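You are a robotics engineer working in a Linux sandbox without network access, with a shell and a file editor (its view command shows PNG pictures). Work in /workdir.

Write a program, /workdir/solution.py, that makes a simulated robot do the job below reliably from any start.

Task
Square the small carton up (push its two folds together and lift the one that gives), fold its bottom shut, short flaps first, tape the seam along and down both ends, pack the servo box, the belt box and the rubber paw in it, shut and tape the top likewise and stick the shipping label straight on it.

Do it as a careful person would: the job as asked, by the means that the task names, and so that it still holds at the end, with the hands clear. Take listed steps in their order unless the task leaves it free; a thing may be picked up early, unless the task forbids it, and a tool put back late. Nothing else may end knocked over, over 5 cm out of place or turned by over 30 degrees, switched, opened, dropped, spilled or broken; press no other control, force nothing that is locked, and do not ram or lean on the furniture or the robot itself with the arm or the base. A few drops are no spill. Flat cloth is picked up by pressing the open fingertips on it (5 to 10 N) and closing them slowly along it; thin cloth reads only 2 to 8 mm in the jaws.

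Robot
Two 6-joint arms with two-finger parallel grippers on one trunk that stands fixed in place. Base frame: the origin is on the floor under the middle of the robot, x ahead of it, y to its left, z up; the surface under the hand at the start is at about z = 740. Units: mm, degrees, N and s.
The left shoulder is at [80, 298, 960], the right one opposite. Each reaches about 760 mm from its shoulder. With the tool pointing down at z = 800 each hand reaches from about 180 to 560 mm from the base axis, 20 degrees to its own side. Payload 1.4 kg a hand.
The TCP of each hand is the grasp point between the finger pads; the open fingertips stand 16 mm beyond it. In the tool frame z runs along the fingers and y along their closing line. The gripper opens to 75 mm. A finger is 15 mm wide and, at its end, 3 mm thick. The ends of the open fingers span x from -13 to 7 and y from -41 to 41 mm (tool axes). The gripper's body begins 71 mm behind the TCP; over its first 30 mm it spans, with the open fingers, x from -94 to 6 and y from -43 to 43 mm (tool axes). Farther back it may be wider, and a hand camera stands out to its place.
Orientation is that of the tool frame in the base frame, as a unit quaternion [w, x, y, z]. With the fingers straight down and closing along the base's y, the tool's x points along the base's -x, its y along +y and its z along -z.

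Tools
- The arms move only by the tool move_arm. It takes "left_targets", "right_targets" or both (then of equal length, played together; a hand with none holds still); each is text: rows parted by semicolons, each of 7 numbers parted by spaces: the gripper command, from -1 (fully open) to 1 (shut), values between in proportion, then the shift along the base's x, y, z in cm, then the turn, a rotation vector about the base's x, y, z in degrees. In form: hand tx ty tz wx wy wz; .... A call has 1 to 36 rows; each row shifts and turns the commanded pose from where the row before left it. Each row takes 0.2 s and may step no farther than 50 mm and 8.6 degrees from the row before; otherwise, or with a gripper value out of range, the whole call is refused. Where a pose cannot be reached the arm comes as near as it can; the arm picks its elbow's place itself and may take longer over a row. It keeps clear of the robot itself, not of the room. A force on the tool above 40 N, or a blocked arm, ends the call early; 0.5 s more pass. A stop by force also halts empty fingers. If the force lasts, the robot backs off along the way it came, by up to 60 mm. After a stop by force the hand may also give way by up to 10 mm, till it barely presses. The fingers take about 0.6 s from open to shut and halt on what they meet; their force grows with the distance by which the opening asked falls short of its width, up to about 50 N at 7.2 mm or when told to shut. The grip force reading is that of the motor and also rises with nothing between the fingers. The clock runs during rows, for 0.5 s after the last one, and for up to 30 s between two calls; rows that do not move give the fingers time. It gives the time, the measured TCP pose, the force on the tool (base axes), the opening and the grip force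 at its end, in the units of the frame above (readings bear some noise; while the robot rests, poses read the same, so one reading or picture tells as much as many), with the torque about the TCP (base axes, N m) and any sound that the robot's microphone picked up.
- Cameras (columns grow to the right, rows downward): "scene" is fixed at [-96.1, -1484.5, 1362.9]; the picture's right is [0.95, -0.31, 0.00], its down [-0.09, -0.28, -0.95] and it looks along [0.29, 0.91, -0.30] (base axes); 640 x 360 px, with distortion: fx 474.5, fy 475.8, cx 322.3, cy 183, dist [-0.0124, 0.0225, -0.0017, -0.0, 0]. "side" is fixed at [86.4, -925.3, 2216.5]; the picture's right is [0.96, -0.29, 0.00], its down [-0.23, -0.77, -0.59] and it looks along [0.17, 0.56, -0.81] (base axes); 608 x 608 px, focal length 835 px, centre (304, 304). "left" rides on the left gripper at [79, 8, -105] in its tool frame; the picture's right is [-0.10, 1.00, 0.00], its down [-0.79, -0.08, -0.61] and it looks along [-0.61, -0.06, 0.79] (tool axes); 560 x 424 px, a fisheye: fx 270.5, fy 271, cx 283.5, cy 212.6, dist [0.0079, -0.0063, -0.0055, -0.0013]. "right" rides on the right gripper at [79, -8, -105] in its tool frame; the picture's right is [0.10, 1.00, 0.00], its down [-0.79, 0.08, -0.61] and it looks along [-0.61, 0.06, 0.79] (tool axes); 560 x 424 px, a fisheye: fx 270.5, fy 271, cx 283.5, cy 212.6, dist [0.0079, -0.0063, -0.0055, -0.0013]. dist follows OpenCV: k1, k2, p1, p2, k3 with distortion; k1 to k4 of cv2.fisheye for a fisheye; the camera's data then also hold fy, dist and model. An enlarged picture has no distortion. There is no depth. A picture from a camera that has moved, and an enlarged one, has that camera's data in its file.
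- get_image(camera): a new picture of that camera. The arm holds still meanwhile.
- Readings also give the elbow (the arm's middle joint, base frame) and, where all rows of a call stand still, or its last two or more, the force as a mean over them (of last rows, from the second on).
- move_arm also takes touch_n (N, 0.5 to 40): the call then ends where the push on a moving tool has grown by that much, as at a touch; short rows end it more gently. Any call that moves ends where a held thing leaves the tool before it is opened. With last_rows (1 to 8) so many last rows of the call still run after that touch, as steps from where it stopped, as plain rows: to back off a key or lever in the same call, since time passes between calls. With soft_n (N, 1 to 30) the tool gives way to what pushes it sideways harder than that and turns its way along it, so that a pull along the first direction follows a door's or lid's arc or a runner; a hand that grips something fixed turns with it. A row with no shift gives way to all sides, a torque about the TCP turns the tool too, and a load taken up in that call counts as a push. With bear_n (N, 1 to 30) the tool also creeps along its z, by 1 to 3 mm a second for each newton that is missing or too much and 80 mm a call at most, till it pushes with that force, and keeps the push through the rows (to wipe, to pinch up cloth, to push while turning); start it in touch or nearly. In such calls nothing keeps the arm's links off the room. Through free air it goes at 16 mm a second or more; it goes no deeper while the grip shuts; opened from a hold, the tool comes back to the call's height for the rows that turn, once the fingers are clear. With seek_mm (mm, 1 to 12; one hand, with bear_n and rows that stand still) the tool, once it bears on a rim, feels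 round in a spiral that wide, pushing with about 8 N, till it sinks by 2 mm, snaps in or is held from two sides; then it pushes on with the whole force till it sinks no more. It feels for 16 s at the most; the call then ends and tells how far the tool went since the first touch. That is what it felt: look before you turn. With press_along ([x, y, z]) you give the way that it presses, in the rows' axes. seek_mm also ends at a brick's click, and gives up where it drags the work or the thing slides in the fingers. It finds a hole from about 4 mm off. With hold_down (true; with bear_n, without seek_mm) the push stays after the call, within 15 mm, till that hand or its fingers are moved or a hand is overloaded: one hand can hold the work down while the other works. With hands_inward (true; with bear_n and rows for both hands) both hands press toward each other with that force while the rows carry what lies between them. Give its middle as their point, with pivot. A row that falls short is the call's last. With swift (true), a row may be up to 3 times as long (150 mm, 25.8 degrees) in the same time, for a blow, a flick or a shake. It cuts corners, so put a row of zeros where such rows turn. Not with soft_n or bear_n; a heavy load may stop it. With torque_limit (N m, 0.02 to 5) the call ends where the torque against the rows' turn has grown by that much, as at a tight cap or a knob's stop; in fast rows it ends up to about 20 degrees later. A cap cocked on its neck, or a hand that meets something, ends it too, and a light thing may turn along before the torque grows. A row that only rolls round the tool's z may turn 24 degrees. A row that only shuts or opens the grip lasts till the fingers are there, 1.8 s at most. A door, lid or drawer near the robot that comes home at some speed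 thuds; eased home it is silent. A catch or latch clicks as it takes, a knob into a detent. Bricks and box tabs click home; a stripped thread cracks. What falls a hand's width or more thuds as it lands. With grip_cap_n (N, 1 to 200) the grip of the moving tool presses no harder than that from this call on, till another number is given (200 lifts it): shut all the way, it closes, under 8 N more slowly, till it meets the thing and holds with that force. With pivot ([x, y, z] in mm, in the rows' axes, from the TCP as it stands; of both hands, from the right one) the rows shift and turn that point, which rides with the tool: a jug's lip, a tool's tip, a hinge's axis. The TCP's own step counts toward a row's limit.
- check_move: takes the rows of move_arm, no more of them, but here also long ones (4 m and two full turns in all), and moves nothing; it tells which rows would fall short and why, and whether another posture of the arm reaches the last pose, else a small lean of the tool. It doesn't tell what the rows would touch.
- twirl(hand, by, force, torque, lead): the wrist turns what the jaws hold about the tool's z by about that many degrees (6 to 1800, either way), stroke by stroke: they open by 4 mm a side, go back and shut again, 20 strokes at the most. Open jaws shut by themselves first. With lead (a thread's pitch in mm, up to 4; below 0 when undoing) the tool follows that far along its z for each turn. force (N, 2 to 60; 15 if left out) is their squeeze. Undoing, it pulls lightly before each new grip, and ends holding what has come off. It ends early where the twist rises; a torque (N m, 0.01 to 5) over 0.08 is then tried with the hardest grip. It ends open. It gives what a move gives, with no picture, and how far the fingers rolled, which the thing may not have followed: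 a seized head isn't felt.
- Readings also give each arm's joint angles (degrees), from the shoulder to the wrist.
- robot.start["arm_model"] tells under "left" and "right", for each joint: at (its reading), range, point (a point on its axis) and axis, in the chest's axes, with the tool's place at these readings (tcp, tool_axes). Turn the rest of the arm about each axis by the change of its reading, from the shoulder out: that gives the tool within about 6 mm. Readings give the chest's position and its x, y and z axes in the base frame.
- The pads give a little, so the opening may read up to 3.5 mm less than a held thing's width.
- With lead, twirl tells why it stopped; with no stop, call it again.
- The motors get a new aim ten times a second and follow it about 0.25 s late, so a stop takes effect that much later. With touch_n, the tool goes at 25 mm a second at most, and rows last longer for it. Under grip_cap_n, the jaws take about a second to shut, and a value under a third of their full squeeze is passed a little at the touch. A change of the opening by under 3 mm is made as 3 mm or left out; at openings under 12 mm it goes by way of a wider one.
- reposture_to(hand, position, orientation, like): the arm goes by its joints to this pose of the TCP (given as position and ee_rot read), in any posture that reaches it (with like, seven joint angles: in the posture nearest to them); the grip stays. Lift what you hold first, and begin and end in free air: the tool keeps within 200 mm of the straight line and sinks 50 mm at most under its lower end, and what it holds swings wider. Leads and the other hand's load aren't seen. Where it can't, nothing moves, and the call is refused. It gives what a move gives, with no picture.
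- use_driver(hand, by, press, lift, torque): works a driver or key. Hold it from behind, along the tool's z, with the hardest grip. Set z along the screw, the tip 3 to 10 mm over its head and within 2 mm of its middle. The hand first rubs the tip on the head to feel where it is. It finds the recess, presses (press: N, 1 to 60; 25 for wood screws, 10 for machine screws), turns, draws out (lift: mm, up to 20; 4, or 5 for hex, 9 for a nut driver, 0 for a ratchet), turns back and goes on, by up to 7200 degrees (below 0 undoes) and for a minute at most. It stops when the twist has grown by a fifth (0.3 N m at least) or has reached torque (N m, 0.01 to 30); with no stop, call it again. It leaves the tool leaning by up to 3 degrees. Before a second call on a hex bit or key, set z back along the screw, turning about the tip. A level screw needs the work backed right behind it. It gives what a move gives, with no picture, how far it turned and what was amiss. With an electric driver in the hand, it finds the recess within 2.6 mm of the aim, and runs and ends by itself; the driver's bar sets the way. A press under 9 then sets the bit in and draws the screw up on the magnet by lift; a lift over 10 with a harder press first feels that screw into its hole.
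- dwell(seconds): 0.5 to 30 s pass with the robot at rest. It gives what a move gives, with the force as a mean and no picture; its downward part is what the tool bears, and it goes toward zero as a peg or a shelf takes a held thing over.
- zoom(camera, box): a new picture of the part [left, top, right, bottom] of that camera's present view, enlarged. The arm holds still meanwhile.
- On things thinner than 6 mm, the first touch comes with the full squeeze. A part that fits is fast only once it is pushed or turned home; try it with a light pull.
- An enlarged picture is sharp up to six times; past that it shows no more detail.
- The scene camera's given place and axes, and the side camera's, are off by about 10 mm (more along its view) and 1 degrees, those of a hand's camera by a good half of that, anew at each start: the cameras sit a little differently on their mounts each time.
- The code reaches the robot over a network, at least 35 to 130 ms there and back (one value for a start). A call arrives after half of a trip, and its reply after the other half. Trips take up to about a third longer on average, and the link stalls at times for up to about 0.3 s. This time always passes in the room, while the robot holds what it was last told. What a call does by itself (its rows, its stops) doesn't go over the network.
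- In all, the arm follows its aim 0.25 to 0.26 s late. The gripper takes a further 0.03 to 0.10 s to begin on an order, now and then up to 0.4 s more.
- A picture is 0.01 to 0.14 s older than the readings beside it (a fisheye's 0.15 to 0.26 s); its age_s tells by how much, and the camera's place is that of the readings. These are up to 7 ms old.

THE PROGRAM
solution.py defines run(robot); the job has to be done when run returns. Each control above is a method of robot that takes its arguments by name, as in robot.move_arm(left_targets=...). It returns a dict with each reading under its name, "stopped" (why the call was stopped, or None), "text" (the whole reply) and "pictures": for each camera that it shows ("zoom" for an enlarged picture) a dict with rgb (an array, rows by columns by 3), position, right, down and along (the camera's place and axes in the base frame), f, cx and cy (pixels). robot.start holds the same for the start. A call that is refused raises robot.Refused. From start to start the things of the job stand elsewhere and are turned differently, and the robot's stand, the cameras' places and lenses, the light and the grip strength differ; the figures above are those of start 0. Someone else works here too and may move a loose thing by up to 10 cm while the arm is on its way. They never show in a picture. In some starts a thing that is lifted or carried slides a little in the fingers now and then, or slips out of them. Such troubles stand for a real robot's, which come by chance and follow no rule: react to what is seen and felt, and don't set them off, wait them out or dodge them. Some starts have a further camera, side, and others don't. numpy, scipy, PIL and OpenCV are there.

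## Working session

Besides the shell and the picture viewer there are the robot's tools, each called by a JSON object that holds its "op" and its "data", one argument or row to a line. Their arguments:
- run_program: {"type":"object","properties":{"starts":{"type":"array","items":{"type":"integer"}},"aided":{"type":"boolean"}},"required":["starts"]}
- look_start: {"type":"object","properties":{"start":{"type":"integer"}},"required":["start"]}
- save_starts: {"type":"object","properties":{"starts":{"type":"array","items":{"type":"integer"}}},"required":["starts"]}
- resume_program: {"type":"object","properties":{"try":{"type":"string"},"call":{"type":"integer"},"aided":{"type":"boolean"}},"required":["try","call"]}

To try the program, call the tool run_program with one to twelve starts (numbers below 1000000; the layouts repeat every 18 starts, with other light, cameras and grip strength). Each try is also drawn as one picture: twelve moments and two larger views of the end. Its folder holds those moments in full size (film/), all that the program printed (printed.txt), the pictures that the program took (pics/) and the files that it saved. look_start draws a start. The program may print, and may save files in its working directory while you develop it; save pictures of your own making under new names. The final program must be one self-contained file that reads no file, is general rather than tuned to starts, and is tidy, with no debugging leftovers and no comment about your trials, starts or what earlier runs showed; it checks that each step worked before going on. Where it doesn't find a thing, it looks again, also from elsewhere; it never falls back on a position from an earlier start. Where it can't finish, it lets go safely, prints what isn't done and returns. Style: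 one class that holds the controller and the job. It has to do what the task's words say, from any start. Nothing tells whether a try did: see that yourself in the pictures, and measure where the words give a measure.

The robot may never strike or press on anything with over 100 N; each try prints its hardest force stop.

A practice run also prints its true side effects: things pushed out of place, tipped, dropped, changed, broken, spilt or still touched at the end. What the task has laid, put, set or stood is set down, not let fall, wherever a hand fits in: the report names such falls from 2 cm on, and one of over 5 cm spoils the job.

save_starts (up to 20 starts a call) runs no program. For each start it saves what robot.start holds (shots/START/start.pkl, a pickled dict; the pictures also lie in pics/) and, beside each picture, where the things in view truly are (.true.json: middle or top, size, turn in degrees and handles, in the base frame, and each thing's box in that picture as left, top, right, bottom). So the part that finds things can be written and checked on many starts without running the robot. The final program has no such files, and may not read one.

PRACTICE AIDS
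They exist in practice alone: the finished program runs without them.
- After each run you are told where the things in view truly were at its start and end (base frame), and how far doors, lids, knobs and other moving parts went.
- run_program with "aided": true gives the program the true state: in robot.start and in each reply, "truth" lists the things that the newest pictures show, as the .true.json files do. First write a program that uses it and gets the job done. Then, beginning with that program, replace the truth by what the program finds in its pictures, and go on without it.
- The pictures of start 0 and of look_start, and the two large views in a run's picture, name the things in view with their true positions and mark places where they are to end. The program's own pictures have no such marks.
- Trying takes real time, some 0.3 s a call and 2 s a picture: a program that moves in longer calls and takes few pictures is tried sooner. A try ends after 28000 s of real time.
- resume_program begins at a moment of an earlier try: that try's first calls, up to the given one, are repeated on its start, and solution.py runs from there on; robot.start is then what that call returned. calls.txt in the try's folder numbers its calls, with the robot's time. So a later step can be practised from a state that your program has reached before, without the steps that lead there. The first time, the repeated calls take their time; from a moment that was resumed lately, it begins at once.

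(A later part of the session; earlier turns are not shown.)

```bash
cd /workdir; sed -n 1,360p src/f_job.py
```

```text
    # ------------------------------------------------------------------------------------- the survey and the plan

    def survey(self):
        """Calibrate the arms, map the table, find the carton and the gun, and choose where to work."""
        self.opening = {hand: SHUT for hand in HANDS}
        self.travel(left=HOME, right=HOME)
        views = []
        for hand in HANDS:
            for q in SURVEY_JOINTS:
                self.travel(**{hand: q})
                views.append(self.picture(hand))
            self.travel(**{hand: HOME})
        self.take_stock(views, self.calibrate(views))
        self.see_gun()
        self.see_carton()

    def take_stock(self, views, points):
        tints = self.table_tints(views)
        self.leaflet = self.find_leaflet(points)
        self.gun = self.rough_fit(views, standing(blocks(*GUN_RED)), looks_red, vec(450, -450, 0, 0), [90, 130, 30, 0])[0][:3]
        self.map_table(tints)
        card = looks_card(tints).astype(np.float32) * (self.free_room > 0) * (self.edge_room > 0)
        sheet = grid(np.linspace(-175, 175, 15), np.linspace(-114, 114, 11), 0)
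        x, y, yaw = self.climb(lambda places: on_map(card, spread_over(places, sheet)).mean(-1),
                               vec(450, -120, -90), [70, 110, 60], 15, first=3000)
        fits = [self.fine_fit(views, carton_shape(FLAT), np.r_[x, y, yaw + half_turn, FLAT.wall, FLAT.flaps],
                              [8, 8, 3] + [0] * 5) for half_turn in (0, 180)]
        x, y, yaw = max(fits, key=lambda fit: fit[1])[0][:3]
        self.carton = FLAT._replace(x=x, y=y, yaw=wrap(yaw + 80) - 80)
        self.floor = TABLE + 90
        places = grid(np.arange(405, 475, 5), np.arange(-120, -30, 5))
        shortfall = np.maximum(175 - on_map(self.free_room, places), 0) + np.maximum(135 - on_map(self.edge_room, places), 0)
        self.bench = places[np.argmin(4 * shortfall + norm(places - (425, -70)))]
        places = grid(np.arange(370, 475, 5), np.arange(-120, -30, 5))
        shortfall = np.maximum(148 - on_map(self.free_room, places), 0) + np.maximum(90 - on_map(self.edge_room, places), 0)
        self.dock = places[np.argmin(4 * shortfall + norm(places - (385, -50)))]

    def sheet_room(self, places):
        """How much room the flat carton has at rows of x, y and yaw, before it meets a thing or tips off the table."""
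        return np.minimum(on_map(self.free_room, spread_over(places, SHEET_RIM)).min(-1), on_map(self.edge_room, places) - 105)

    def sheet_cost(self, places):
        """How badly rows of x, y and yaw suit the flat carton for being squared up."""
        ledge, fold, tube = np.moveaxis(spread_over(places, vec([-70, -122, 0], [-185, -60, 0], [-75, 0, 0])), -2, 0)
        return norm(tube[..., :2] - self.bench - (0, 30)) + 3 * np.abs(places[..., 2] + 78) \
            + 6 * np.maximum(22 - self.sheet_room(places), 0) + 6 * np.maximum(20 - on_map(self.edge_room, ledge), 0) \
            + 2 * np.maximum(70 - on_map(self.free_room, fold), 0) + 2 * np.maximum(295 - ledge[..., 0], 0)

    def sheet_way(self):
        """Rows of x, y and yaw along which the flat carton can slide to where it is squared up."""
        places = grid(self.bench[0] + np.arange(-20, 70, 5), self.bench[1] + np.arange(-110, 20, 5), np.arange(-90, -69, 2))
        start, goal = vec(*self.carton[:3]), places[self.sheet_cost(places).argmin()]
        shares = grid(np.linspace(0, 1, 5), np.arange(-80, 81, 10), np.arange(-80, 81, 10))
        vias = start + shares[:, :1] * (goal - start) + stack(shares[:, 1], shares[:, 2], 0)
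        gone = np.linspace(0, 1, 13)[1:, None]
        ways = np.concatenate([start + gone * (vias - start)[:, None], vias[:, None] + gone * (goal - vias)[:, None]], 1)
        length = norm((vias - start) * (1, 1, 3)) + norm((goal - vias) * (1, 1, 3))
        return ways[np.argmin(length + 3 * np.maximum(18 - self.sheet_room(ways), 0).sum(-1) + norm(shares[:, 1:]) / 10)]

    def parking_place(self):
        """Where the gun can lie clear of the work, turned so that the hand can take it with the grip for taping."""
        places = grid(np.arange(320, 480, 10), np.arange(-600, -400, 10), np.arange(10, 70, 5))
        spheres = spread_over(places, GUN_SPHERES[:, :3] * (1, 1, 0))
        swept = spread_over(self.sheet_way()[::-4], SHEET_RIM).reshape(-1, 3)
        from_sheet = (cdist(spheres.reshape(-1, 3), swept).min(-1).reshape(len(places), -1) - GUN_SPHERES[:, 3]).min(-1)
        from_things = (on_map(self.free_room, spheres) - GUN_SPHERES[:, 3]).min(-1)
        margins = [(from_sheet - 50) / 30, (from_things - 15) / 20, (on_map(self.edge_room, spheres[:, 3]) - 45) / 20]
        for held, height in ((TAPE_GRIP, 0), (TAPE_GRIP, 110), (CARRY_GRIP, 0), (CARRY_GRIP, 110)):
            grip = spread_over(places, local(held, ZERO)[None] + height * Z)[:, 0]
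            margins.append((inverse('right', Pose(grip, spin(Z, places[:, 2]) @ held.R.T))[1] - 4) / 6)
        return places[np.argmax(np.min(margins, 0) + 0.02 * np.minimum(margins, 3).sum(0))]

    # ----------------------------------------------------------------------------------------------- going on safely

    def withdraw(self, *hands, back=35, up=45):
        """Draw hands back along their fingers, and then up."""
        poses = {hand: self.pose(hand) for hand in hands}
        self.lag.update({hand: np.zeros(6) for hand in hands})
        self.drive(15, gain=0, **{hand: [Aim(at(pose, 0, 0, 16 - back) + height * Z, pose.R) for height in (8, up)]
                                  for hand, pose in poses.items()})

    def release(self, hand):
        self.carries(hand, ())
        self.busy[hand], self.order[hand] = False, self.read_pose(hand)
        self.grip(hand, min(self.width(hand) + 16, OPEN), grip_cap_n=200)
        if self.room(hand, self.joints(hand))[[0, -1]].min() < 0:
            self.withdraw(hand, up=70)

    def let_go(self):
        """After trouble: free the hands. What one of them carries is laid down, or else kept in it."""
        for hand in sorted(HANDS, key=lambda hand: hand in self.held):
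            for _ in range(3):
                try:
                    self.held[hand][1]() if hand in self.held else self.release(hand)
                    break
                except (RuntimeError, self.robot.Refused) as trouble:
                    print(f'while letting go: {trouble}')

    def insist(self, done, act, look=None, tries=3):
        """Act and look again until the work is done."""
        for _ in range(tries):
            if done():
                return
            try:
                act()
            except (RuntimeError, self.robot.Refused) as trouble:
                print(f'{trouble}; looking again')
                self.let_go()
                if self.held:
                    raise
            (look or self.see_carton)()
        if not done():
            raise RuntimeError(f'{tries} tries did not do it')

    # ------------------------------------------------------------------------------------------------ the tape gun

    def gun_aim(self, held, pose, point=GUN_CENTRE, force=ZERO, borne=1.0, gives=ZERO):
        """The aim that holds the gun turned as the pose, with its `point` at the pose's place, and bears its weight."""
        weight = borne * GUN_WEIGHT * Z
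        return Aim(pose.p, pose.R @ held.R.T, at(held, *point), force + weight,
                   np.cross(pose.R @ (GUN_CENTRE - point), weight) / 1000, gives)

    def gun_at(self, held, place, height, borne=1.0):
        frame, grip = on_table(*place), local(held, ZERO)
        return self.gun_aim(held, Pose(at(frame, *grip) + height * Z, frame.R), grip, borne=borne)

    def take_gun(self, held):
        """Grip the gun's handle, after a last look from close by."""
        for _ in range(4):
            expected = self.gun
            self.opening['right'] = 62
            self.travel(right=self.gun_at(held, self.gun, 110, 0))
            if not self.fit_gun([self.picture('right')], [15, 15, 6]) or norm(self.gun - expected) > 15:
                self.see_gun()
                continue
            self.settle(turn_gain=0.7, right=self.gun_at(held, self.gun, 42, 0))
            self.settle(step=10, right=self.gun_at(held, self.gun, 0, 0))
            if 17 < self.grip('right', SHUT) < 27:
                self.carries('right', np.c_[at(held, *GUN_SPHERES[:, :3].T), GUN_SPHERES[:, 3]],
                             lambda: self.bring_gun_back(held))
                return
            self.grip('right', OPEN)
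            self.withdraw('right', up=80)
            self.see_gun()
        raise RuntimeError('the tape gun cannot be gripped')

    def lay_gun(self, held, place):
        """Lower the gun, which is held over its place, till the table bears it, and let go of it."""
        self.drive(7, gain=0, right=[self.gun_at(held, place, 4), self.gun_at(held, place, 0, 0)])
        self.carries('right', ())
        self.gun = place
        self.grip('right', OPEN)
        self.drive(20, gain=0, right=self.gun_at(held, place, 110, 0))

    def bring_gun_back(self, held):
        self.travel(right=self.gun_at(held, self.gun, 120))
        self.settle(3, turn_gain=0.7, right=self.gun_at(held, self.gun, 70))
        self.lay_gun(held, self.gun)

    def shift_gun(self, place):
        """Carry the gun, just clear of the table, to a place. Returns the place where it lay."""
        self.take_gun(CARRY_GRIP)
        start = self.gun
        self.drive(8, gain=0, right=[self.gun_at(CARRY_GRIP, start + share * (place - start), height)
                                     for share, height in ((0, 4), (0, 18), (0.33, 18), (0.67, 18), (1, 18))])
        self.lay_gun(CARRY_GRIP, place)
        return start

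    def gun_is_at(self, place, within):
        return norm(self.gun[:2] - place[:2]) < within and abs(wrap(self.gun[2] - place[2])) < within / 3

    def park_gun(self):
        def park():
            start = self.shift_gun(self.park)
            self.gun_home = start if self.gun_home is None else self.gun_home
        self.park = self.parking_place() if self.park is None else self.park
        self.insist(lambda: self.gun_is_at(self.park, 18), park, self.see_gun)

    def return_gun(self):
        if self.gun_home is not None:
            self.insist(lambda: self.gun_is_at(self.gun_home, 24), lambda: self.shift_gun(self.gun_home), self.see_gun)

    # -------------------------------------------------------------------------------------------- the flat carton

    def drag_sheet(self):
        """Slide the flat carton, or turn it by up to 60 degrees, under the fingertips of both hands."""
        start, way_there = vec(*self.carton[:3]), self.sheet_way()
        places = np.vstack([start, way_there[np.abs(way_there[:, 2] - start[2]) < 60][::-2][::-1]])
        half_way = (start[2] + places[-1, 2]) / 2

        def aim(hand, place, height):
            frame = on_table(place[0], place[1], place[2] - half_way)
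            return Aim(at(frame, 0, -SIDE[hand] * 100, height), frame.R @ axes(mix(-Z, X, 25), -X))

        def dragging(hand):
            aims = [aim(hand, place, 8) for place in places]
            pulls = unit(np.diff([step.p for step in aims], axis=0))
            return [step._replace(force=3.6 * pull - 5 * Z) for step, pull in zip(aims, [ZERO, *pulls])]
        self.opening = {hand: OPEN for hand in HANDS}
        self.travel(**{hand: aim(hand, start, 100) for hand in HANDS})
        self.settle(3, turn_gain=0.7, **{hand: aim(hand, start, 26) for hand in HANDS})
        self.drive(7, 3, gain=0, **{hand: dragging(hand) for hand in HANDS})
        self.withdraw(*HANDS, back=0, up=90)
        self.carton = self.carton._replace(x=places[-1, 0], y=places[-1, 1], yaw=places[-1, 2])

    def lay_out(self):
        self.insist(lambda: self.sheet_cost(vec(*self.carton[:3])) < self.sheet_cost(self.sheet_way()[-1]) + 40,
                    self.drag_sheet, tries=6)

    def open_sheet(self, ledge_height):
        """Hold the lower sheet by the strip that the upper one leaves free, push the other fold in and lift it over."""
        carton = self.carton
        front = on_table(*at(carton_frame(carton), -WIDTH / 2 * cosd(carton.wall), 0, 0)[:2], carton.yaw)
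        holding, lifting = front.R @ axes(vec(0.24, 0.53, -1), -X), front.R @ axes(mix(-Z, -X, 30), -Y)
        low_finger = TIP - 39 * np.sign(lifting[2, 1]) * Y

        def lift(x, z, force=ZERO):
            return Aim(at(front, x, -25, z), lifting, low_finger, front.R @ force)

        def swing(first, last, push):
            radii = {angle: np.interp(angle, (10, 60), (150, 138)) for angle in np.linspace(first, last, 2 + abs(last - first) // 5)}
            self.drive(gain=0, right=[lift(108 + radius * cosd(angle), radius * sind(angle) - 3 * cosd(angle),
                                           vec(-push * max(0, 1 - angle / 60), 0, cosd(angle)))
                                      for angle, radius in radii.items()])

        def expect(wall):
            x, y, _ = at(front, WIDTH / 2 * cosd(wall), 0, 0)
            self.carton = carton._replace(x=x, y=y, wall=wall)
        self.opening = {'left': SHUT, 'right': OPEN}
        self.travel(left=Aim(at(front, 5, -150, 100), holding), right=lift(280, 100))
        self.settle(1.5, left=Aim(at(front, 5, -140, ledge_height + 3), holding), right=lift(276, 6))
        for y in np.linspace(-136, -113, 7):
            self.drive(gain=0.8, left=Aim(at(front, 5, y, ledge_height), holding, gives=front.R[:, 1]))
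        self.drive(4, gain=0, left=Aim(at(front, 5, -113, 3), holding, force=way(front, 0, 1, -8)))
        self.drive(4, gain=0, right=[lift(274, 1), lift(258, 1, -3 * X)])
        swing(2, 35, 3)
        expect(35)
        if self.fit_carton([self.picture('left')], search=False) > SURE and self.carton.wall > 24:
            swing(35, 155, 2)
            self.wait(3)
            swing(155, 65, 0)
            expect(88)
        else:
            swing(35, 2, 0)
            expect(FLAT.wall)
        self.drive(15, gain=0, left=[Aim(at(front, 5, y, z), holding) for y, z in ((-116, 16), (-140, 45), (-150, 110))],
                   right=[lift(250, z) for z in ((115, 125, 140) if self.carton.wall > 45 else (20, 60, 110))])

    def square_up(self):
        heights = iter((7, 9.5, 4.5, 7, 11, 6))
        self.insist(lambda: self.carton.wall > 84, lambda: self.open_sheet(next(heights)), tries=6)

    # ----------------------------------------------------------------------------------------- handling the carton

    def clasp(self, course, swing, outcome):
        """Squeeze the carton's end walls between one pad of each hand, and take that line through rows of x, y, z and yaw."""
        def aims(x, y, z, yaw, gap=0, squeeze=0):
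            frame, result = Pose(vec(x, y, z), spin(Z, yaw)), {}
            for hand in HANDS:
                inward = way(frame, -SIDE[hand], 0, 0)
                R = frame.R @ spin(X, 10 if hand == 'left' else swing) @ axes(mix(-Z, -SIDE[hand] * X, 32), -Y)
                result[hand] = Aim(frame.p - (LENGTH / 2 + CARD + gap) * inward, R,
                                   TIP - OPEN / 2 * np.sign(R[:, 1] @ inward) * Y, squeeze * (inward + 0.14 * Z),
                                   gives=inward * bool(squeeze))
            return result
        box = carton_box(self.carton)
        above = vec(0, 0, max(55, box.p[2] + box.half[2] + 15 - course[0][2]), 0)
        self.opening = {hand: OPEN for hand in HANDS}
        self.travel(**aims(*course[0] + above, 20))
        self.drive(gain=0.7, **aims(*course[0], 15))
        self.drive(**aims(*course[0], 6))
        self.drive(5, **aims(*course[0], 0, 5))
        self.carton = outcome
        for row in course[1:]:
            self.drive(**aims(*row, 0, 5))
        self.lag = {hand: lag / 3 for hand, lag in self.lag.items()}
        self.drive(gain=0.7, **aims(*course[-1], 16))
        self.drive(20, gain=0, **aims(*course[-1] + above, 25))

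    def shift_carton(self, start, goal):
        """Clasp the carton along the line at x, y, z and yaw, and carry it just clear of the table to x, y and yaw."""
        change = np.insert(goal, 2, start[2]) - start
        self.clasp([start + share * change + (0, 0, lift, 0)
                    for share, lift in ((0, 0), (0, 9), (0.35, 9), (0.7, 9), (1, 9), (1, 0))],
                   30, Carton(*goal, *self.carton[3:]))

    def swing_tube(self):
        """Turn the lying tube on the bench, so that the right hand has room to reach into it."""
        carton = self.carton
        line = at(carton_frame(carton), (WIDTH / 2 - 17) * cosd(carton.wall), 0, WIDTH * sind(carton.wall) - 10)
        self.shift_carton(np.r_[line, carton.yaw], np.r_[self.bench + (-5, 5), -48])

    def carry(self, lean, course):
        """Pinch the short flap at +x and take the carton through rows of x, y, yaw, roll and lift, to stand at the last."""
        carton, shear = self.carton, spin(Z, self.carton.wall - 90)
        reach = 74 if carton.lying else 62
        point = (LENGTH + CARD) / 2 * X + shear @ vec(-reach * sind(carton.flaps[1]), -22, HINGES[1] + reach)

        def aim(x, y, yaw, roll, lift, back=0, lean=lean):
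            height = middle_height(carton) * cosd(roll) + (WIDTH / 2 + CARD) * sind(roll)
            body = Pose(vec(x, y, TABLE + height + lift), spin(Z, yaw) @ spin(X, roll))
            return Aim(at(body, *point), body.R @ shear @ axes(mix(-Z, -Y, lean), -Y), back * Z)
        start = (*carton[:3], 90 * carton.lying)
        self.opening['right'] = 40
        self.travel(right=aim(*start, 70 * carton.lying, 55))
        self.settle(turn_gain=0.7, right=aim(*start, 0, 45))
        self.settle(3, 12, right=aim(*start, 0))
        pinched = 1.2 < self.grip('right', SHUT) < 6
        if pinched:
            start = course[-1][:4]
            self.carton = Carton(*start[:3], *carton[3:5], False, carton.shut)
            self.drive(gain=0, right=[aim(*row) for row in course])
            self.drive(5, gain=0, right=aim(*start, 1))
        self.grip('right', 30)
        self.drive(15, gain=0, right=aim(*start, 1, 55, min(lean, 5) if pinched else lean))

    def stand_up(self):
        """Roll the lying carton up, so that the end to be worked on is on top."""
        def roll():
            start, goal = vec(*self.carton[:3]), np.r_[self.bench - (8, 12), PACK_YAW if self.carton.shut else -150]
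            self.carry(32, [(*start + share * (goal - start), angle, lift)
                            for share, angle, lift in ((0.06, 75, 10), (0.45, 45, 22), (0.75, 20, 22), (1, 0, 16))])
        self.insist(lambda: not self.carton.lying, lambda: self.swing_tube() if self.carton.yaw < -60 else roll(), tries=5)

    def turn_to(self, place, yaw, within):
        """Bring the standing carton to a place and a heading: by a short flap while that stands up, else clasped."""
        def turn():
            start, goal = vec(*self.carton[:3]), np.r_[place, yaw - (self.carton.wall - 90) / 2]
            if self.carton.flaps[1] < 20:
                self.carry(-15, [(*start + share * (goal - start), 0, 10) for share in (0, 0.25, 0.5, 0.75, 1)])
            else:
                self.shift_carton(np.insert(start, 2, TABLE + top_of(self.carton) - 22), goal)

        def is_there():
            return norm(place - self.carton[:2]) < 3.5 * within and abs(yaw - yaw_of(square_frame(self.carton))) < within
        self.insist(is_there, turn)

    def tip_over(self):
        """Tip the carton on to a long wall, sliding it back on its edge to make room."""
        self.turn_to(self.bench, WORK_YAW - 6, 6)
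        frame, height = square_frame(self.carton), top_of(self.carton)
        slides = grid(np.arange(-20, 51, 10), np.arange(-200, -129, 10), 0)
        far_end = grid(np.linspace(-115, 115, 7), (130 + height, 155 + height), 0)
        room = on_map(self.free_room, at(frame, *np.moveaxis(slides[:, None] + far_end, -1, 0))).min(-1)
        off_table = np.maximum(15 - on_map(self.edge_room, at(frame, *(slides + (-60, 77, 0)).T)), 0)
        too_near = np.maximum(240 - at(frame, *(slides + (-113, 8, 0)).T)[:, 0], 0)
        slide = slides[np.argmin(np.maximum(20 - room, 0) + off_table + 3 * too_near + norm(slides + 150 * Y) / 8)]
        x, y, _ = at(frame, *slide + (77 + middle_height(self.carton)) * Y)
        self.clasp([np.r_[at(frame, *vec(0, 77, up) + share * slide + spin(X, -angle) @ vec(0, -134, height - 17)), yaw_of(frame)]
                    for angle, share, up in ((0, 0, 0), (10, 0, 0), (15, 0.5, 0), (21, 1, 0), (30, 1, -3), (42, 1, -3),
                                             (55, 1, -3), (70, 1, -3), (82, 1, 0), (90, 1, 0))],
                   42, Carton(x, y, yaw_of(frame), 180 - self.carton.wall, np.zeros(4), True, True))

    # ----------------------------------------------------------------------------------------------------- folding

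    def flap_aims(self, flaps, angles, radii=56, pushes=0, sinks=2, ups=0):
        """Aims for the shut fingertips of both hands on opposite flaps; they push inward, or outward if pushes < 0."""
        aims, frame = {}, square_frame(self.carton)
        for hand, (flap, angle, radius, push, sink, up) in zip(HANDS, np.broadcast(flaps, angles, radii, pushes, sinks, ups)):
```

```bash
cd /workdir; sed -n 361,705p src/f_job.py
```

```text
            hinge = crease(self.carton, flap)
            inward = hinge.R[:, 0]
            if flaps == SHORT:
                side, lean = frame.R[:, 1], np.interp(angle, (0, 100), (15, 6))
                out, aside = np.interp(angle, (0, 80, 120, 150, 175), (11, 16, 11, 2, -7)), 1.3 * lean - 42
            else:
                side, lean, aside = frame.R[:, 0], 35 if hand == 'left' else -10, 0
                out = np.interp(angle, (-10, 0, 80), (0, 0, 12) if hand == 'left' else (8, 20, 30))
            normal = mix(inward, -Z, angle)
            point = hinge.p + radius * mix(Z, inward, angle) - sink * normal + aside * side + (1 + up) * Z
            R = jaw_axes(np.tan(np.radians(out)) * inward + np.tan(np.radians(lean)) * side - Z, inward, -side)
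            aims[hand] = Aim(point, R, force=push * normal)
        return aims

    def bend(self, flaps, angles, radii, pushes, sinks=2):
        """Push two flaps to angles, and harder while a hand falls short."""
        aims = self.flap_aims(flaps, angles, radii, pushes, sinks)
        for _ in range(3):
            if max(miss @ unit(aims[hand].force) for hand, miss in self.drive(**aims).items()) < 5:
                return

    def leave_flaps(self, flaps, angles, radii, rest):
        """Let flaps spring back through the angles, take the hands away, and expect the flaps to rest at `rest`."""
        for angle in angles:
            self.lag = {hand: lag / 2 for hand, lag in self.lag.items()}
            self.drive(gain=0, **self.flap_aims(flaps, angle, radii, sinks=12))
        self.drive(15, gain=0, **self.flap_aims(flaps, angles[-1], radii, sinks=25, ups=100 - np.array(radii)))
        folds = self.carton.flaps.copy()
        folds[list(flaps)] = rest
        self.carton = self.carton._replace(flaps=folds)

    def spread(self):
        """Bend the long flaps outward, so that the short ones pass between them."""
        self.opening = {hand: SHUT for hand in HANDS}
        self.travel(**self.flap_aims(LONG, 26, 46, sinks=-5, ups=55))
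        for angle, push in ((26, 0), (5, 0), (-10, -5), (-20, -6.5), (-28, -6.5)):
            self.bend(LONG, angle, 46, push, -5)
        self.drive(gain=0, **self.flap_aims(LONG, 8, 46, sinks=-5))
        self.drive(15, gain=0, **self.flap_aims(LONG, 8, 46, sinks=-5, ups=60))
        self.carton = self.carton._replace(flaps=np.r_[self.carton.flaps[:2], -5, -5])

    def fold(self, flaps, which):
        """Fold one of two opposite flaps down.

        The carton is too light to stay put meanwhile, so the other hand backs it up: low on the other flap
        while that is still stiff, else on the wall below it.
        """
        def pair(folding, backing):
            return np.roll([folding, backing], which)
        now, other = self.carton.flaps[np.roll(flaps, which)]
        brace, low = (12, 32) if other < 15 else (0, -12)
        radii, start, push = pair(62, low), pair(now - 22, 0), CREASE_MOMENTS[flaps[which]] / 62
        self.opening = {hand: SHUT for hand in HANDS}
        self.travel(**self.flap_aims(flaps, start, radii, sinks=pair(2, 26), ups=pair(50, 100 - low)))
        self.drive(gain=0.7, **self.flap_aims(flaps, start, radii, sinks=pair(2, 20)))
        self.bend(flaps, pair(now, 0), radii, 1)
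        for angle in np.linspace(now, 87, 2 + int(80 - now) // 14)[1:]:
            self.bend(flaps, pair(angle, brace * min(1, 1.6 * cosd(angle))), radii, pair(push, push * cosd(angle)))
        self.wait(3)
        self.leave_flaps(flaps, [pair(angle, 0) for angle in (65, 42)], radii, pair(48, other))

    def overfold(self):
        """Fold both short flaps far into the carton, so that they spring back no farther than to level."""
        start = self.carton.flaps[:2].min()
        self.opening = {hand: SHUT for hand in HANDS}
        self.travel(**self.flap_aims(SHORT, start - 18, 48, ups=50))
        self.drive(gain=0.7, **self.flap_aims(SHORT, start - 18, 48))
        for angle in [*np.linspace(start + 8, 150, 7), 162, 172]:
            self.bend(SHORT, angle, 48, np.interp(angle - start, (0, 40), (1, 6)) * np.interp(angle, (90, 120), (0.9, 0.7)))
        self.wait(3)
        self.leave_flaps(SHORT, (150, 130, 110, 85, 60), 48, 98)

    def fold_pair(self, flaps):
        for which, flap in enumerate(flaps):
            self.insist(lambda: self.carton.flaps[flap] > 36, lambda: self.fold(flaps, which))

    def fold_short_flaps(self):
        self.spread()
        self.fold_pair(SHORT)
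        self.insist(lambda: self.carton.flaps[:2].min() > 88, self.overfold)

    def fold_long_flaps(self):
        self.turn_to(self.bench, WORK_YAW - 2, 8)
        self.fold_pair(LONG)

    # ------------------------------------------------------------------------------------------------------ taping

    def press_shut(self):
        """Press both long flaps down with the left hand's two fingertips, and keep them so."""
        frame, top = square_frame(self.carton), top_of(self.carton)
        R = jaw_axes(way(frame, 0.7, 0, -1), frame.R[:, 1], -frame.R[:, 0])
        self.opening['left'] = OPEN
        self.travel(left=Aim(at(frame, -40, 0, top + 80), R))
        self.settle(left=Aim(at(frame, -40, 0, top + 62), R))
        for height, force, opening in ((47, 0, OPEN), (30, 6, OPEN), (15, 10, 60), (5, 13, 38), (1, 15, 30)):
            self.opening['left'] = opening
            self.drive(gain=0.4, left=Aim(at(frame, -40, 0, top + height), R, force=-force * Z))
        self.carton = self.carton._replace(flaps=np.full(4, 90.0))

    def holding_aim(self, height, force=0):
        frame = square_frame(self.carton)
        return Aim(at(frame, -60, 55, top_of(self.carton) + height),
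                   jaw_axes(way(frame, 0.45, -0.8, -1), frame.R[:, 1], -frame.R[:, 0]), force=-force * Z)

    def hold_flap(self):
        """Hold the carton by pressing the left hand on a flap, clear of the seam."""
        self.opening['left'] = SHUT
        self.drive(15, gain=0, left=self.holding_aim(25))
        for height, force in ((10, 0), (1, 8), (1, 14)):
            self.drive(gain=0.4, left=self.holding_aim(height, force))

    def run_tape(self, held):
        """Roll the tape up the near end wall, along the seam and down the far wall, and cut it."""
        frame, top = square_frame(self.carton), top_of(self.carton)

        def aim(x, z, lean, press=0, facing=0, drag=0):
            normal = frame.R @ mix(X, Z, facing)
            pose = Pose(at(frame, x, 0, top + z), frame.R @ spin(-Y, lean) @ stack(-Z, X, -Y))
            return self.gun_aim(held, pose, ROLLER, drag * frame.R @ mix(Z, -X, facing) - press * normal, 1, normal * bool(press))

        def roll(*where, step=5, gain=0.5, **how):
            self.drive(step, 4, gain, gain, right=aim(*where, **how))

        def stick(*where, **how):
            for press in (3, 5, 6, 7):
                roll(*where, press, **how)
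                if 'rip' in self.heard:
                    return press + 1
            raise RuntimeError('the tape does not take hold')
        self.travel(right=aim(165, 10, -5))
        held = self.gun_in_hand(held)
        for x, gain in ((145, 0.7), (135, 0.5), (130, 0.3)):
            roll(x, -30, -5, step=10, gain=gain)
        free = self.lag['right'][:3].copy()
        press = stick(120, -30, -5)
        for z in (-21, -14):
            roll(118, z, -5, press, drag=1.5)
        roll(118, -7, -5, 2, gain=0)
        self.lag['right'][:3] = free
        roll(114, 12, -5, gain=0, drag=1)
        roll(96, 12, -5, gain=0.3, facing=90, drag=1)
        roll(94, 7, -5, 9, 90, 1)
        roll(75, 7, -5, 9, 90, 2)
        self.withdraw('left', back=0, up=24)
        self.hold_flap()
        for x, lean in ((50, 8), (22, 20), (-8, 32), (-40, 42), (-70, 50), (-90, 52), (-100, 52)):
            roll(x, 7, lean, 9, 90, 2, step=8)
        self.lag['right'][:3] = free
        roll(-104, 11, 52, gain=0)
        roll(-130, 11, 52, gain=0.3, facing=90, drag=1)
        for x, z in ((-132, -15), (-128, -17)):
            roll(x, z, 52, gain=0.3, facing=180, drag=1)
        press = stick(-122, -18, 52, facing=180, drag=1)
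        for z in (-33, -53):
            roll(-122, z, 52, press, 180, 2)
        for lean in range(47, 20, -5):
            roll(-122, -53, lean, 3, 180)
            if 'snap' in self.heard:
                break
        roll(-142, -50, lean, step=10, gain=0)
        self.withdraw('left', up=60)
        self.travel(left=HOME)
        roll(-150, 45, lean, step=12, gain=0)

    def tape(self):
        def once():
            self.turn_to(self.bench, WORK_YAW - 1, 9)
            self.press_shut()
            self.see_carton()
            self.take_gun(TAPE_GRIP)
            self.drive(15, gain=0, right=[self.gun_at(TAPE_GRIP, self.gun, height) for height in (5, 120)])
            self.run_tape(TAPE_GRIP)
            self.bring_gun_back(TAPE_GRIP)
        self.insist(lambda: self.carton.taped, once, self.see_tape, tries=5)

    # ----------------------------------------------------------------------------------------------------- packing

    def item_aim(self, frame, berth, height, tilt=0):
        """The aim that holds a thing `height` above where it would lie in this frame."""
        return Aim(at(frame, berth.offset, 0, 24 + height),
                   frame.R @ spin(X, tilt) @ spin(Y, berth.lean) @ axes(-Z, X), ZERO)

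    def berth_way(self, berth):
        """Aims that lead from above the carton down between its flaps to a berth."""
        frame = square_frame(self.carton)
        return [self.item_aim(Pose(at(frame, berth.x, share * berth.y, BOARD - TABLE), frame.R), berth, height, share * berth.tilt)
                for height, share in ((200, 0.3), (128, 0.4), (78, 0.7), (38, 1), (0, 1))]

    def take_item(self, thing):
        """Grip a thing across its width, after a last look from close by. Returns the frame in which it lay."""
        berth, expected = BERTHS[thing.name], self.sights[thing.name]

        def turned_like(yaw):
            sight = self.sights[thing.name]
            return Pose(sight.p, spin(Z, yaw + (thing is not PAW) * wrap(yaw_of(sight) - yaw, 180)))

        def margin(frame):
            return min(inverse('left', self.item_aim(frame, berth, height))[1] for height in (0, 110))
        frame = max(map(turned_like, range(0, 360, 20)), key=margin)
        self.opening['left'] = min(expected.size[1] + 26, OPEN)
        self.travel(left=self.item_aim(frame, berth, 110))
        self.settle(4, turn_gain=0.7, left=self.item_aim(frame, berth, 90))
        if not self.spot(self.picture('left'), thing, BOARD, expected.p, 25):
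            raise RuntimeError(f'the {thing.name} is no longer where it was')
        frame = turned_like(yaw_of(frame))
        self.settle(turn_gain=0.7, left=self.item_aim(frame, berth, 42))
        self.settle(step=10, left=self.item_aim(frame, berth, 0))
        if abs(self.grip('left', SHUT, grip_cap_n=22) + 1.5 - expected.size[1]) > 6:
            raise RuntimeError(f'the {thing.name} is not in the jaws')
        spheres = local(self.item_aim(frame, berth, 0), at(frame, vec(-1, 0, 1) * (expected.size[0] / 2 - 20), 0, 16))
        self.carries('left', np.c_[spheres, np.full(3, 28)],
                     lambda: self.set_down([self.item_aim(frame, berth, height) for height in (110, 40, 0)]))
        self.drive(12, gain=0, left=[self.item_aim(frame, berth, height) for height in (10, 110)])

    def set_down(self, aims):
        """Lower what the left hand holds through these aims, let go of it at the last, and come up the same way."""
        self.travel(left=aims[0])
        self.settle(3, turn_gain=0.7, left=aims[0])
        for aim in aims[1:-1]:
            self.drive(gain=0.7, left=aim)
        self.drive(8, gain=0, left=aims[-1])
        self.carries('left', ())
        self.grip('left', self.width('left') + 13, grip_cap_n=200)
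        self.drive(gain=0, left=aims[-2::-1])

    def is_packed(self, thing):
        return (np.abs(local(square_frame(self.carton), self.sights[thing.name].p)[:2]) < (LENGTH / 2, WIDTH / 2)).all()

    def pack(self, thing):
        def put_in():
            berth, frame = BERTHS[thing.name], square_frame(self.carton)
            self.take_item(thing)
            self.set_down(self.berth_way(berth))
            self.sights[thing.name] = Sight(at(frame, berth.x, berth.y, 0), frame.R, thing.size)

        def look():
            self.see_thing(thing, BOARD, [vec(390, 250), vec(*self.carton[:2]), vec(420, 120), vec(430, 360), vec(340, 200)])
        self.travel(right=HOME)
        look()
        self.insist(lambda: self.is_packed(thing), put_in, look, tries=5)

    def pack_all(self):
        for thing in (SERVO, BELT, PAW):
            self.pack(thing)
            self.see_carton()

    # --------------------------------------------------------------------------------------------------- the label

    def label_aim(self, frame, x, z, pitch=30):
        return Aim(at(frame, x, 0, z), frame.R @ axes(mix(X, -Z, pitch), Y))

    def label_place(self):
        frame = square_frame(self.carton)
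        return Pose(at(frame, 0, LABEL_Y, top_of(self.carton)), frame.R)

    def take_label(self):
        """Pinch the end of the label that stands out over the feeder, and peel the label off."""
        frame = self.sights[LABEL.name]
        self.opening['left'] = 30
        self.travel(left=self.label_aim(frame, -110, 85, 35))
        self.drive(15, gain=0.7, turn_gain=0.7, left=self.label_aim(frame, -88, 8))
        self.settle(1.5, turn_gain=0.7, left=self.label_aim(frame, -80, 0))
        self.drive(8, left=self.label_aim(frame, -60, 0))
        self.settle(1.5, 8, 0.7, left=self.label_aim(frame, -43, 0))
        if self.grip('left', SHUT) < 0.2:
            raise RuntimeError('the label is not in the jaws')
        hanging = self.label_aim(frame, 0, 0)
        spheres = local(hanging, at(frame, *vec([25, -18, -12], [25, 18, -12], [62, -18, -46], [62, 18, -46]).T)) + TIP
        self.carries('left', np.c_[spheres, np.full(4, 26)], self.lay_label)
        self.drive(6, gain=0, left=[self.label_aim(frame, x, z) for x, z in ((-53, 15), (-93, 45), (-133, 95))])

    def lay_label(self):
        """Lay the label down from its hanging end on, press it on with the right hand, and rub it down."""
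        place = self.label_place()
        R = axes(way(place, -0.3, 0.45, -1), -place.R[:, 0])

        def finger(x, y, z, force=0):
            return Aim(at(place, x, y, z), R, force=-force * Z)
        self.opening['right'] = SHUT
        self.travel(left=self.label_aim(place, -17, 105), right=finger(100, -20, 75))
        self.settle(1.5, turn_gain=0.8, left=self.label_aim(place, -17, 85))
        self.drive(8, turn_gain=0.5, left=self.label_aim(place, -17, 70))
        for angle in (36, 28, 18, 10, 4):
            self.drive(6, gain=0.4, left=self.label_aim(place, 57 - 99.5 * cosd(angle), 99.5 * sind(angle), min(30, 20 + angle / 2)))
        for x, z, force in ((25, 25, 0), (18, 8, 0), (18, 0, 6)):
            self.drive(gain=0.4 * (force == 0), right=finger(x, 0, z, force))
        self.carries('left', ())
        self.sights[LABEL.name] = Sight(*place, LABEL.size)
        self.grip('left', 11)
        self.drive(6, gain=0, left=[self.label_aim(place, x, z, 22) for x, z in ((-62, 12), (-92, 37), (-110, 90))])
        self.travel(left=self.holding_aim(60))
        self.hold_flap()
        self.drive(12, gain=0, right=[finger(x, y, 0, 5) for x, y in
                                      ((-50, 0), (50, 0), (50, 27), (-50, 27), (-50, -27), (50, -27))])
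        self.withdraw(*HANDS, back=0, up=70)

    def stick_label(self):
        def is_on():
            return norm(self.sights[LABEL.name].p - self.label_place().p) < 45

        def look():
            self.see_carton()
            place = self.label_place().p
            if not (is_on() and any(self.spot(self.look('left', place, bearing, 75, 300), LABEL, place[2], place, 80)
                                    for bearing in (130, 200, 70))):
                self.see_thing(LABEL, FEEDER, places)
        places = [vec(560, 240), vec(600, 320), vec(540, 160)]
        self.turn_to(self.bench, WORK_YAW - 6, 10)
        self.see_thing(LABEL, FEEDER, places)
        self.see_thing(LABEL, FEEDER, places)
        self.insist(is_on, lambda: (self.take_label(), self.lay_label()), look)
        skew = wrap(yaw_of(self.sights[LABEL.name]) - yaw_of(self.label_place()), 180)
        if abs(skew) > 6:
            raise RuntimeError(f'it sticks {abs(skew):.0f} degrees askew')

    # ----------------------------------------------------------------------------------------------------- the job

    def steps(self):
        def shut(end):
            return [(f'turn the carton to shut its {end}', lambda: self.turn_to(self.bench, WORK_YAW, 6)),
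                    (f'fold the short flaps of the {end}', self.fold_short_flaps),
                    (f'fold the long flaps of the {end}', self.fold_long_flaps),
                    (f'tape the {end}', self.tape)]
        return [('survey the table', self.survey), ('lay the tape gun ready', self.park_gun),
                ('lay the flat carton out', self.lay_out), ('square the carton up', self.square_up),
                ('stand it on its top', self.stand_up), *shut('bottom'),
                ('tip the carton over', lambda: self.insist(lambda: self.carton.lying, self.tip_over)),
                ('stand it on its bottom', self.stand_up), ('turn it for packing', lambda: self.turn_to(self.dock, PACK_YAW, 5)),
                ('pack the servo box, the belt box and the rubber paw', self.pack_all), *shut('top'),
                ('put the tape gun back', self.return_gun), ('stick the label on', self.stick_label)]

    def work(self):
        steps = self.steps()
        for number, (name, step) in enumerate(steps):
            try:
                step()
            except (RuntimeError, self.robot.Refused) as trouble:
                print(f'Could not {name}: {trouble}. Not done: {"; ".join(name for name, _ in steps[number:])}.')
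                self.let_go()
                return
        print('The carton is packed, taped and labelled.')


def run(robot):
    Packer(robot).work()
```

```bash
cd /workdir; cat src/e_see.py
```

```text
    def climb(self, score, guess, spread, rounds, first=100):
        """Search around a guess for the numbers with the best score, narrowing in on the best of each round."""
        scatter = np.diag(np.square(spread))
        for size in [first] + [100] * (rounds - 1):
            tries = self.random.multivariate_normal(guess, scatter, size, check_valid='ignore')
            best = tries[np.argsort(-score(tries))[:12]]
            if size > 100:
                guess, scatter = best[0], scatter * (30 / size) ** (2 / 3)
                continue
            scatter = 0.55 * scatter + 0.45 * (best - guess).T @ (best - guess) / len(best)
            guess = best.mean(0)
        return guess

    def colours(self, views, test):
        return [cv2.GaussianBlur(np.where(view.clear > 0, test(view.tint - self.wood[view.hand]), 0).astype(np.float32),
                                 (0, 0), 2) for view in views]

    def rough_fit(self, views, shape, test, guess, spread):
        """Where a shape lies on its colour, and how well from -1 to 1."""
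        score = colour_score(views, self.colours(views, test), shape, guess)
        found = self.climb(score, guess, spread, 12, first=3000)
        return found, score(found[None])[0]

    def fine_fit(self, views, shape, guess, spread):
        """Where, near a guess, a shape's edges lie on the views' edges, and how well from 0 to 1."""
        found, spread = guess, np.array(spread, float)
        for blur, share in ((4, 1), (2, 0.4), (1, 0.15)):
            score = edge_score(views, blurred_edges(views, blur), shape, found)[0]
            found = self.climb(lambda tries: np.log(score(tries) + 1e-6)
                               - 0.003 * np.square((tries - guess) / (spread + 1e-6)).sum(-1), found, share * spread, 8)
        return found, score(found[None])[0]

    def table_tints(self, views):
        """Learn the table's tint in each camera, and return the table top as all views agree on it."""
        cells = stack(MAP_X[:, None], MAP_Y, TABLE)
        layers = []
        for hand in HANDS:
            seen = []
            for view in (view for view in views if view.hand == hand):
                uv = project(view, cells)
                steep = (sample(view.clear, uv) == 255) & (unit(view.p - cells)[..., 2] > 0.4)
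                seen.append(np.ma.array(sample(view.tint, uv), mask=np.repeat(~steep[..., None], 3, -1)))
            tints = np.ma.median(np.ma.array(seen), 0)[:, :, 1:].compressed().reshape(-1, 2)
            warm = tints[tints.sum(1) > np.percentile(tints.sum(1), 40)]
            self.wood[hand] = np.r_[0, np.median(warm, 0)]
            for _ in range(8):
                self.wood[hand][1:] = tints[norm(tints - self.wood[hand][1:]) < 0.05].mean(0)
            layers += [layer - self.wood[hand] for layer in seen]
        return np.ma.median(np.ma.array(layers), 0).filled(-1)

    def map_table(self, tints):
        """From the table's tints, map how far each place is from its near and right edges and from what stands on it."""
        cells = stack(MAP_X[:, None], MAP_Y, TABLE)
        bare = (norm(tints[..., 1:]) < 0.09) | (looks_card(tints) > 0) & (tints[..., 1] > -0.5)

        def inside(corner, points):
            return local(on_table(*corner), points)[..., :2].min(-1)

        def cover(corners):
            return np.array([(np.clip(inside(corner, cells[::2, ::2]), -5, 5) * (bare[::2, ::2] - 0.4)).sum() for corner in corners])
        self.edge_room = inside(self.climb(cover, vec(270, -650, 0), [60, 80, 4], 10), cells).astype(np.float32)
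        gun = cdist(cells.reshape(-1, 3), at(on_table(*self.gun), *GUN_SPHERES[:, :2].T, 0)) < GUN_SPHERES[:, 3] + 45
        things = (self.edge_room > 15) & ~bare & ~gun.any(1).reshape(bare.shape)
        things = cv2.morphologyEx(things.astype(np.uint8), cv2.MORPH_OPEN, np.ones((3, 3)))
        self.free_room = distances(1 - things) - distances(things)

    def find_leaflet(self, points):
        """The leaflet that leans behind the work, as a box: the plane on which most of the raised features lie."""
        points = points[(points[:, 2] > TABLE + 35) & (points[:, 2] < TABLE + 280) & (np.abs(points[:, 0] - 750) < 250)]
        turns = grid(np.arange(-40, 41), np.arange(25, 48))
        normals = mix(-heading(turns[:, 0]), Z, turns[:, 1])
        depths = np.sort(normals @ points.T, axis=1)
        counts = np.array([np.searchsorted(row, row + 6) - np.arange(len(row)) for row in depths])
        best, first = np.unravel_index(counts.argmax(), counts.shape)
        R = axes(normals[best], Y)
        on_it = (points @ R)[np.abs(points @ normals[best] - depths[best, first] - 3) < 4]
        low, high = np.percentile(on_it[:, 0], (3, 97))
        return Box(R @ vec((low + high) / 2, np.median(on_it[:, 1]), np.median(on_it[:, 2]) - 50), R,
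                   vec((high - low) / 2 + 70, 230, 50))

    def scan_flaps(self, views, shape, numbers, expected):
        """Try each flap at every angle. A flap that the views say little about stays as expected."""
        maps = blurred_edges(views, 1.5)

        def evidence(guess):
            score, count = edge_score(views, maps, shape, guess)
            return count * (score(guess[None])[0] - 0.13) - np.minimum(np.abs(guess[4:] - expected) / 6, 3).sum()
        for flap in LONG + SHORT:
            angles = np.arange(-70 if flap in LONG else -25, 111, 5)
            tries = np.tile(numbers, (1 + len(angles), 1))
            tries[1:, 4 + flap] = angles
            numbers = max(tries, key=evidence)
        return numbers

    def fit_parts(self, views, carton):
        """The carton as it fits best near a guess, and its score, which is low if any one view disagrees."""
        shape, guess = carton_shape(carton), carton_numbers(carton)
        for _ in range(3):
            found, score = self.fine_fit(views, shape, guess, leeway(carton))
            guess = found if carton.lying or carton.taped else self.scan_flaps(views, shape, found, carton.flaps)
            if np.abs(guess - found).max() < 8:
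                break
        each = [edge_score([view], blurred_edges([view], 1), shape, found) for view in views]
        return (Carton(*found[:4], found[4:], *carton[5:]),
                min([score] + [1.5 * own(found[None])[0] for own, count in each if count > 60]))

    def search_carton(self, views, brown, carton, reach):
        """The carton at the best of several likely places, about `reach` around a guess."""
        shape, guess, spread = carton_shape(carton), carton_numbers(carton), leeway(carton) * (np.arange(8) < 4)
        edges, colour = edge_score(views, blurred_edges(views, 4), shape, guess)[0], colour_score(views, brown, shape, guess)
        tries = guess + self.random.normal(size=(reach // 4, 500, 8)) * spread * np.r_[np.full(3, reach / 12), np.full(5, 1.8)]
        scores = np.concatenate([edges(batch) * np.maximum(colour(batch), 0) ** 2 for batch in tries])
        seeds = []
        for seed in np.concatenate(tries)[np.argsort(-scores)[:200]]:
            if all(norm((seed - other)[:4] / (20, 20, 9, 9)) > 1 for other in seeds):
                seeds.append(seed)
        fits = [self.fine_fit(views, shape, seed, spread) for seed in seeds[:2 + reach // 12]]
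        return Carton(*max(fits, key=lambda fit: fit[1])[0][:4], *carton[4:])

    def fit_carton(self, views, search=True):
        """Fit the carton to views: as expected, around that, far around, and as last seen. Returns the score."""
        brown = self.colours(views, looks_brown)
        for view, image in zip(views, brown):
            view.edges = {0: np.array(edge_maps(view)) * cv2.dilate(np.float32(image > 0), np.ones((7, 7)))}
        found, score = self.fit_parts(views, self.carton)
        for guess, reach, enough in ((self.carton, 20, 0.33), (self.carton, 60, 0.25), (self.last_seen or self.carton, 60, 0.23)):
            if search and score < enough:
                other = self.search_carton(views, brown, guess, reach)
                if norm((carton_numbers(other) - carton_numbers(found))[:4]) > 5:
                    other, other_score = self.fit_parts(views, other)
                    found, score = (other, other_score) if other_score > (1 + reach / 500) * score else (found, score)
        if score > SURE:
            self.carton = self.last_seen = found
        return score

    def see_carton(self, bearings=(132, -132), elevation=55):
        """Look at the carton with the free hands, and from other sides if that leaves doubt. Returns the views."""
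        box, hands = carton_box(self.carton), [hand for hand in HANDS if not self.busy[hand]]
        for swing, distance in ((0, 380), (30, 420), (-25, 440), (10, 400)):
            for hand in hands:
                self.face(hand, at(box, 0, 0, 0.4 * box.half[2]), bearings[HANDS.index(hand)] + SIDE[hand] * swing,
                          elevation, distance)
            views = [self.picture(hand) for hand in hands]
            if self.fit_carton(views) > SURE:
                return views
        raise RuntimeError('the carton is not to be seen')

    def see_tape(self):
        """Look at both ends of the shut carton, and note whether tape runs along the seam and down the end walls."""
        yaw, shown = self.carton.yaw, []
        for swing in (20, 0, 35):
            self.carton = self.carton._replace(flaps=np.full(4, 90.0), taped=True)
            views = self.see_carton((yaw + 180, yaw - swing), 48)
            shown += [tape_shown(view, self.carton) for view in views]
            self.carton = self.carton._replace(taped=bool((np.max(shown, 0) > 0).all()))
            if self.carton.taped:
                return
        self.see_carton()

    def spot(self, view, thing, base, near, within):
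        """Note where a view shows a thing that lies at this height near a point, and tell whether it does."""
        length, width, height = thing.size
        best = 1.2
        for size in [thing.size] + [(length, height, width)] * (thing.corners is block_corners and height > 0):
            fits = blobs_like(view, thing, size, base, view.tint - self.wood[view.hand])
            quality = np.maximum(1 - fits[:, 3] / 3.5, 0) * (norm(fits[:, :2] - near[:2]) < within)
            votes = ((cdist(fits[:, :2], fits[:, :2]) < 8) @ quality + quality) * (1 if size == thing.size else 0.7)
            if votes.max() > best:
                best, (x, y, yaw, _) = votes.max(), fits[votes.argmax()]
                self.sights[thing.name] = Sight(vec(x, y, base), spin(Z, yaw), size)
        return best > 1.2

    def see_thing(self, thing, base, places):
        """Look for a thing where it should be, and then at the given places."""
        known = [self.sights[thing.name].p] if thing.name in self.sights else []
        for number, place in enumerate(2 * known + places):
            place = np.r_[place[:2], base]
            if self.spot(self.look('left', place, 150 + 70 * (number % 2), 80, 350), thing, base, place, 200):
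                return
        raise RuntimeError(f'the {thing.name} is not to be seen')

    def fit_gun(self, views, spread):
        """Fit the gun to views, and tell whether it is there."""
        rough, red = self.rough_fit(views, standing(blocks(*GUN_RED)), looks_red, np.r_[self.gun, 0], spread + [0])
        found, score = self.fine_fit(views, standing(GUN), rough, [8, 8, 4, 0])
        if red > 0 and score > 0.15:
            self.gun = found[:3]
        return red > 0 and score > 0.15

    def see_gun(self):
        views = []
        for bearing in (180, 100, -110):
            views.append(self.look('right', at(on_table(*self.gun), 0, 0, 30), bearing, 72, 330))
            if self.fit_gun(views, [60, 60, 25]):
                return
        raise RuntimeError('the tape gun is not to be seen')

    def gun_in_hand(self, held):
        """Where the gun really sits in the jaws, from the hand's own camera."""
        view, tool, hub = self.picture('right', show_load=True), self.pose('right'), at(held, *HUB + 26 * Z)

        def slipped(guess):
            R = spin(Y, guess[..., 2])
            return Pose(hub + stack(guess[..., 0], 0, guess[..., 1]) + R @ (held.p - hub), R @ held.R)

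        def shape(guess):
            pose = slipped(guess)
            return placed(GUN, tool.p + pose.p @ tool.R.T, tool.R @ pose.R)
        found, score = max((self.fine_fit([view], shape, seed, [7, 7, 1.5]) for seed in grid((-10, 5), (0, 15, 30), 0)),
                           key=lambda fit: fit[1])
        if score < 0.3 or norm(found[:2]) > 20:
            raise RuntimeError('the tape gun has slid in the jaws')
        return slipped(found)
```

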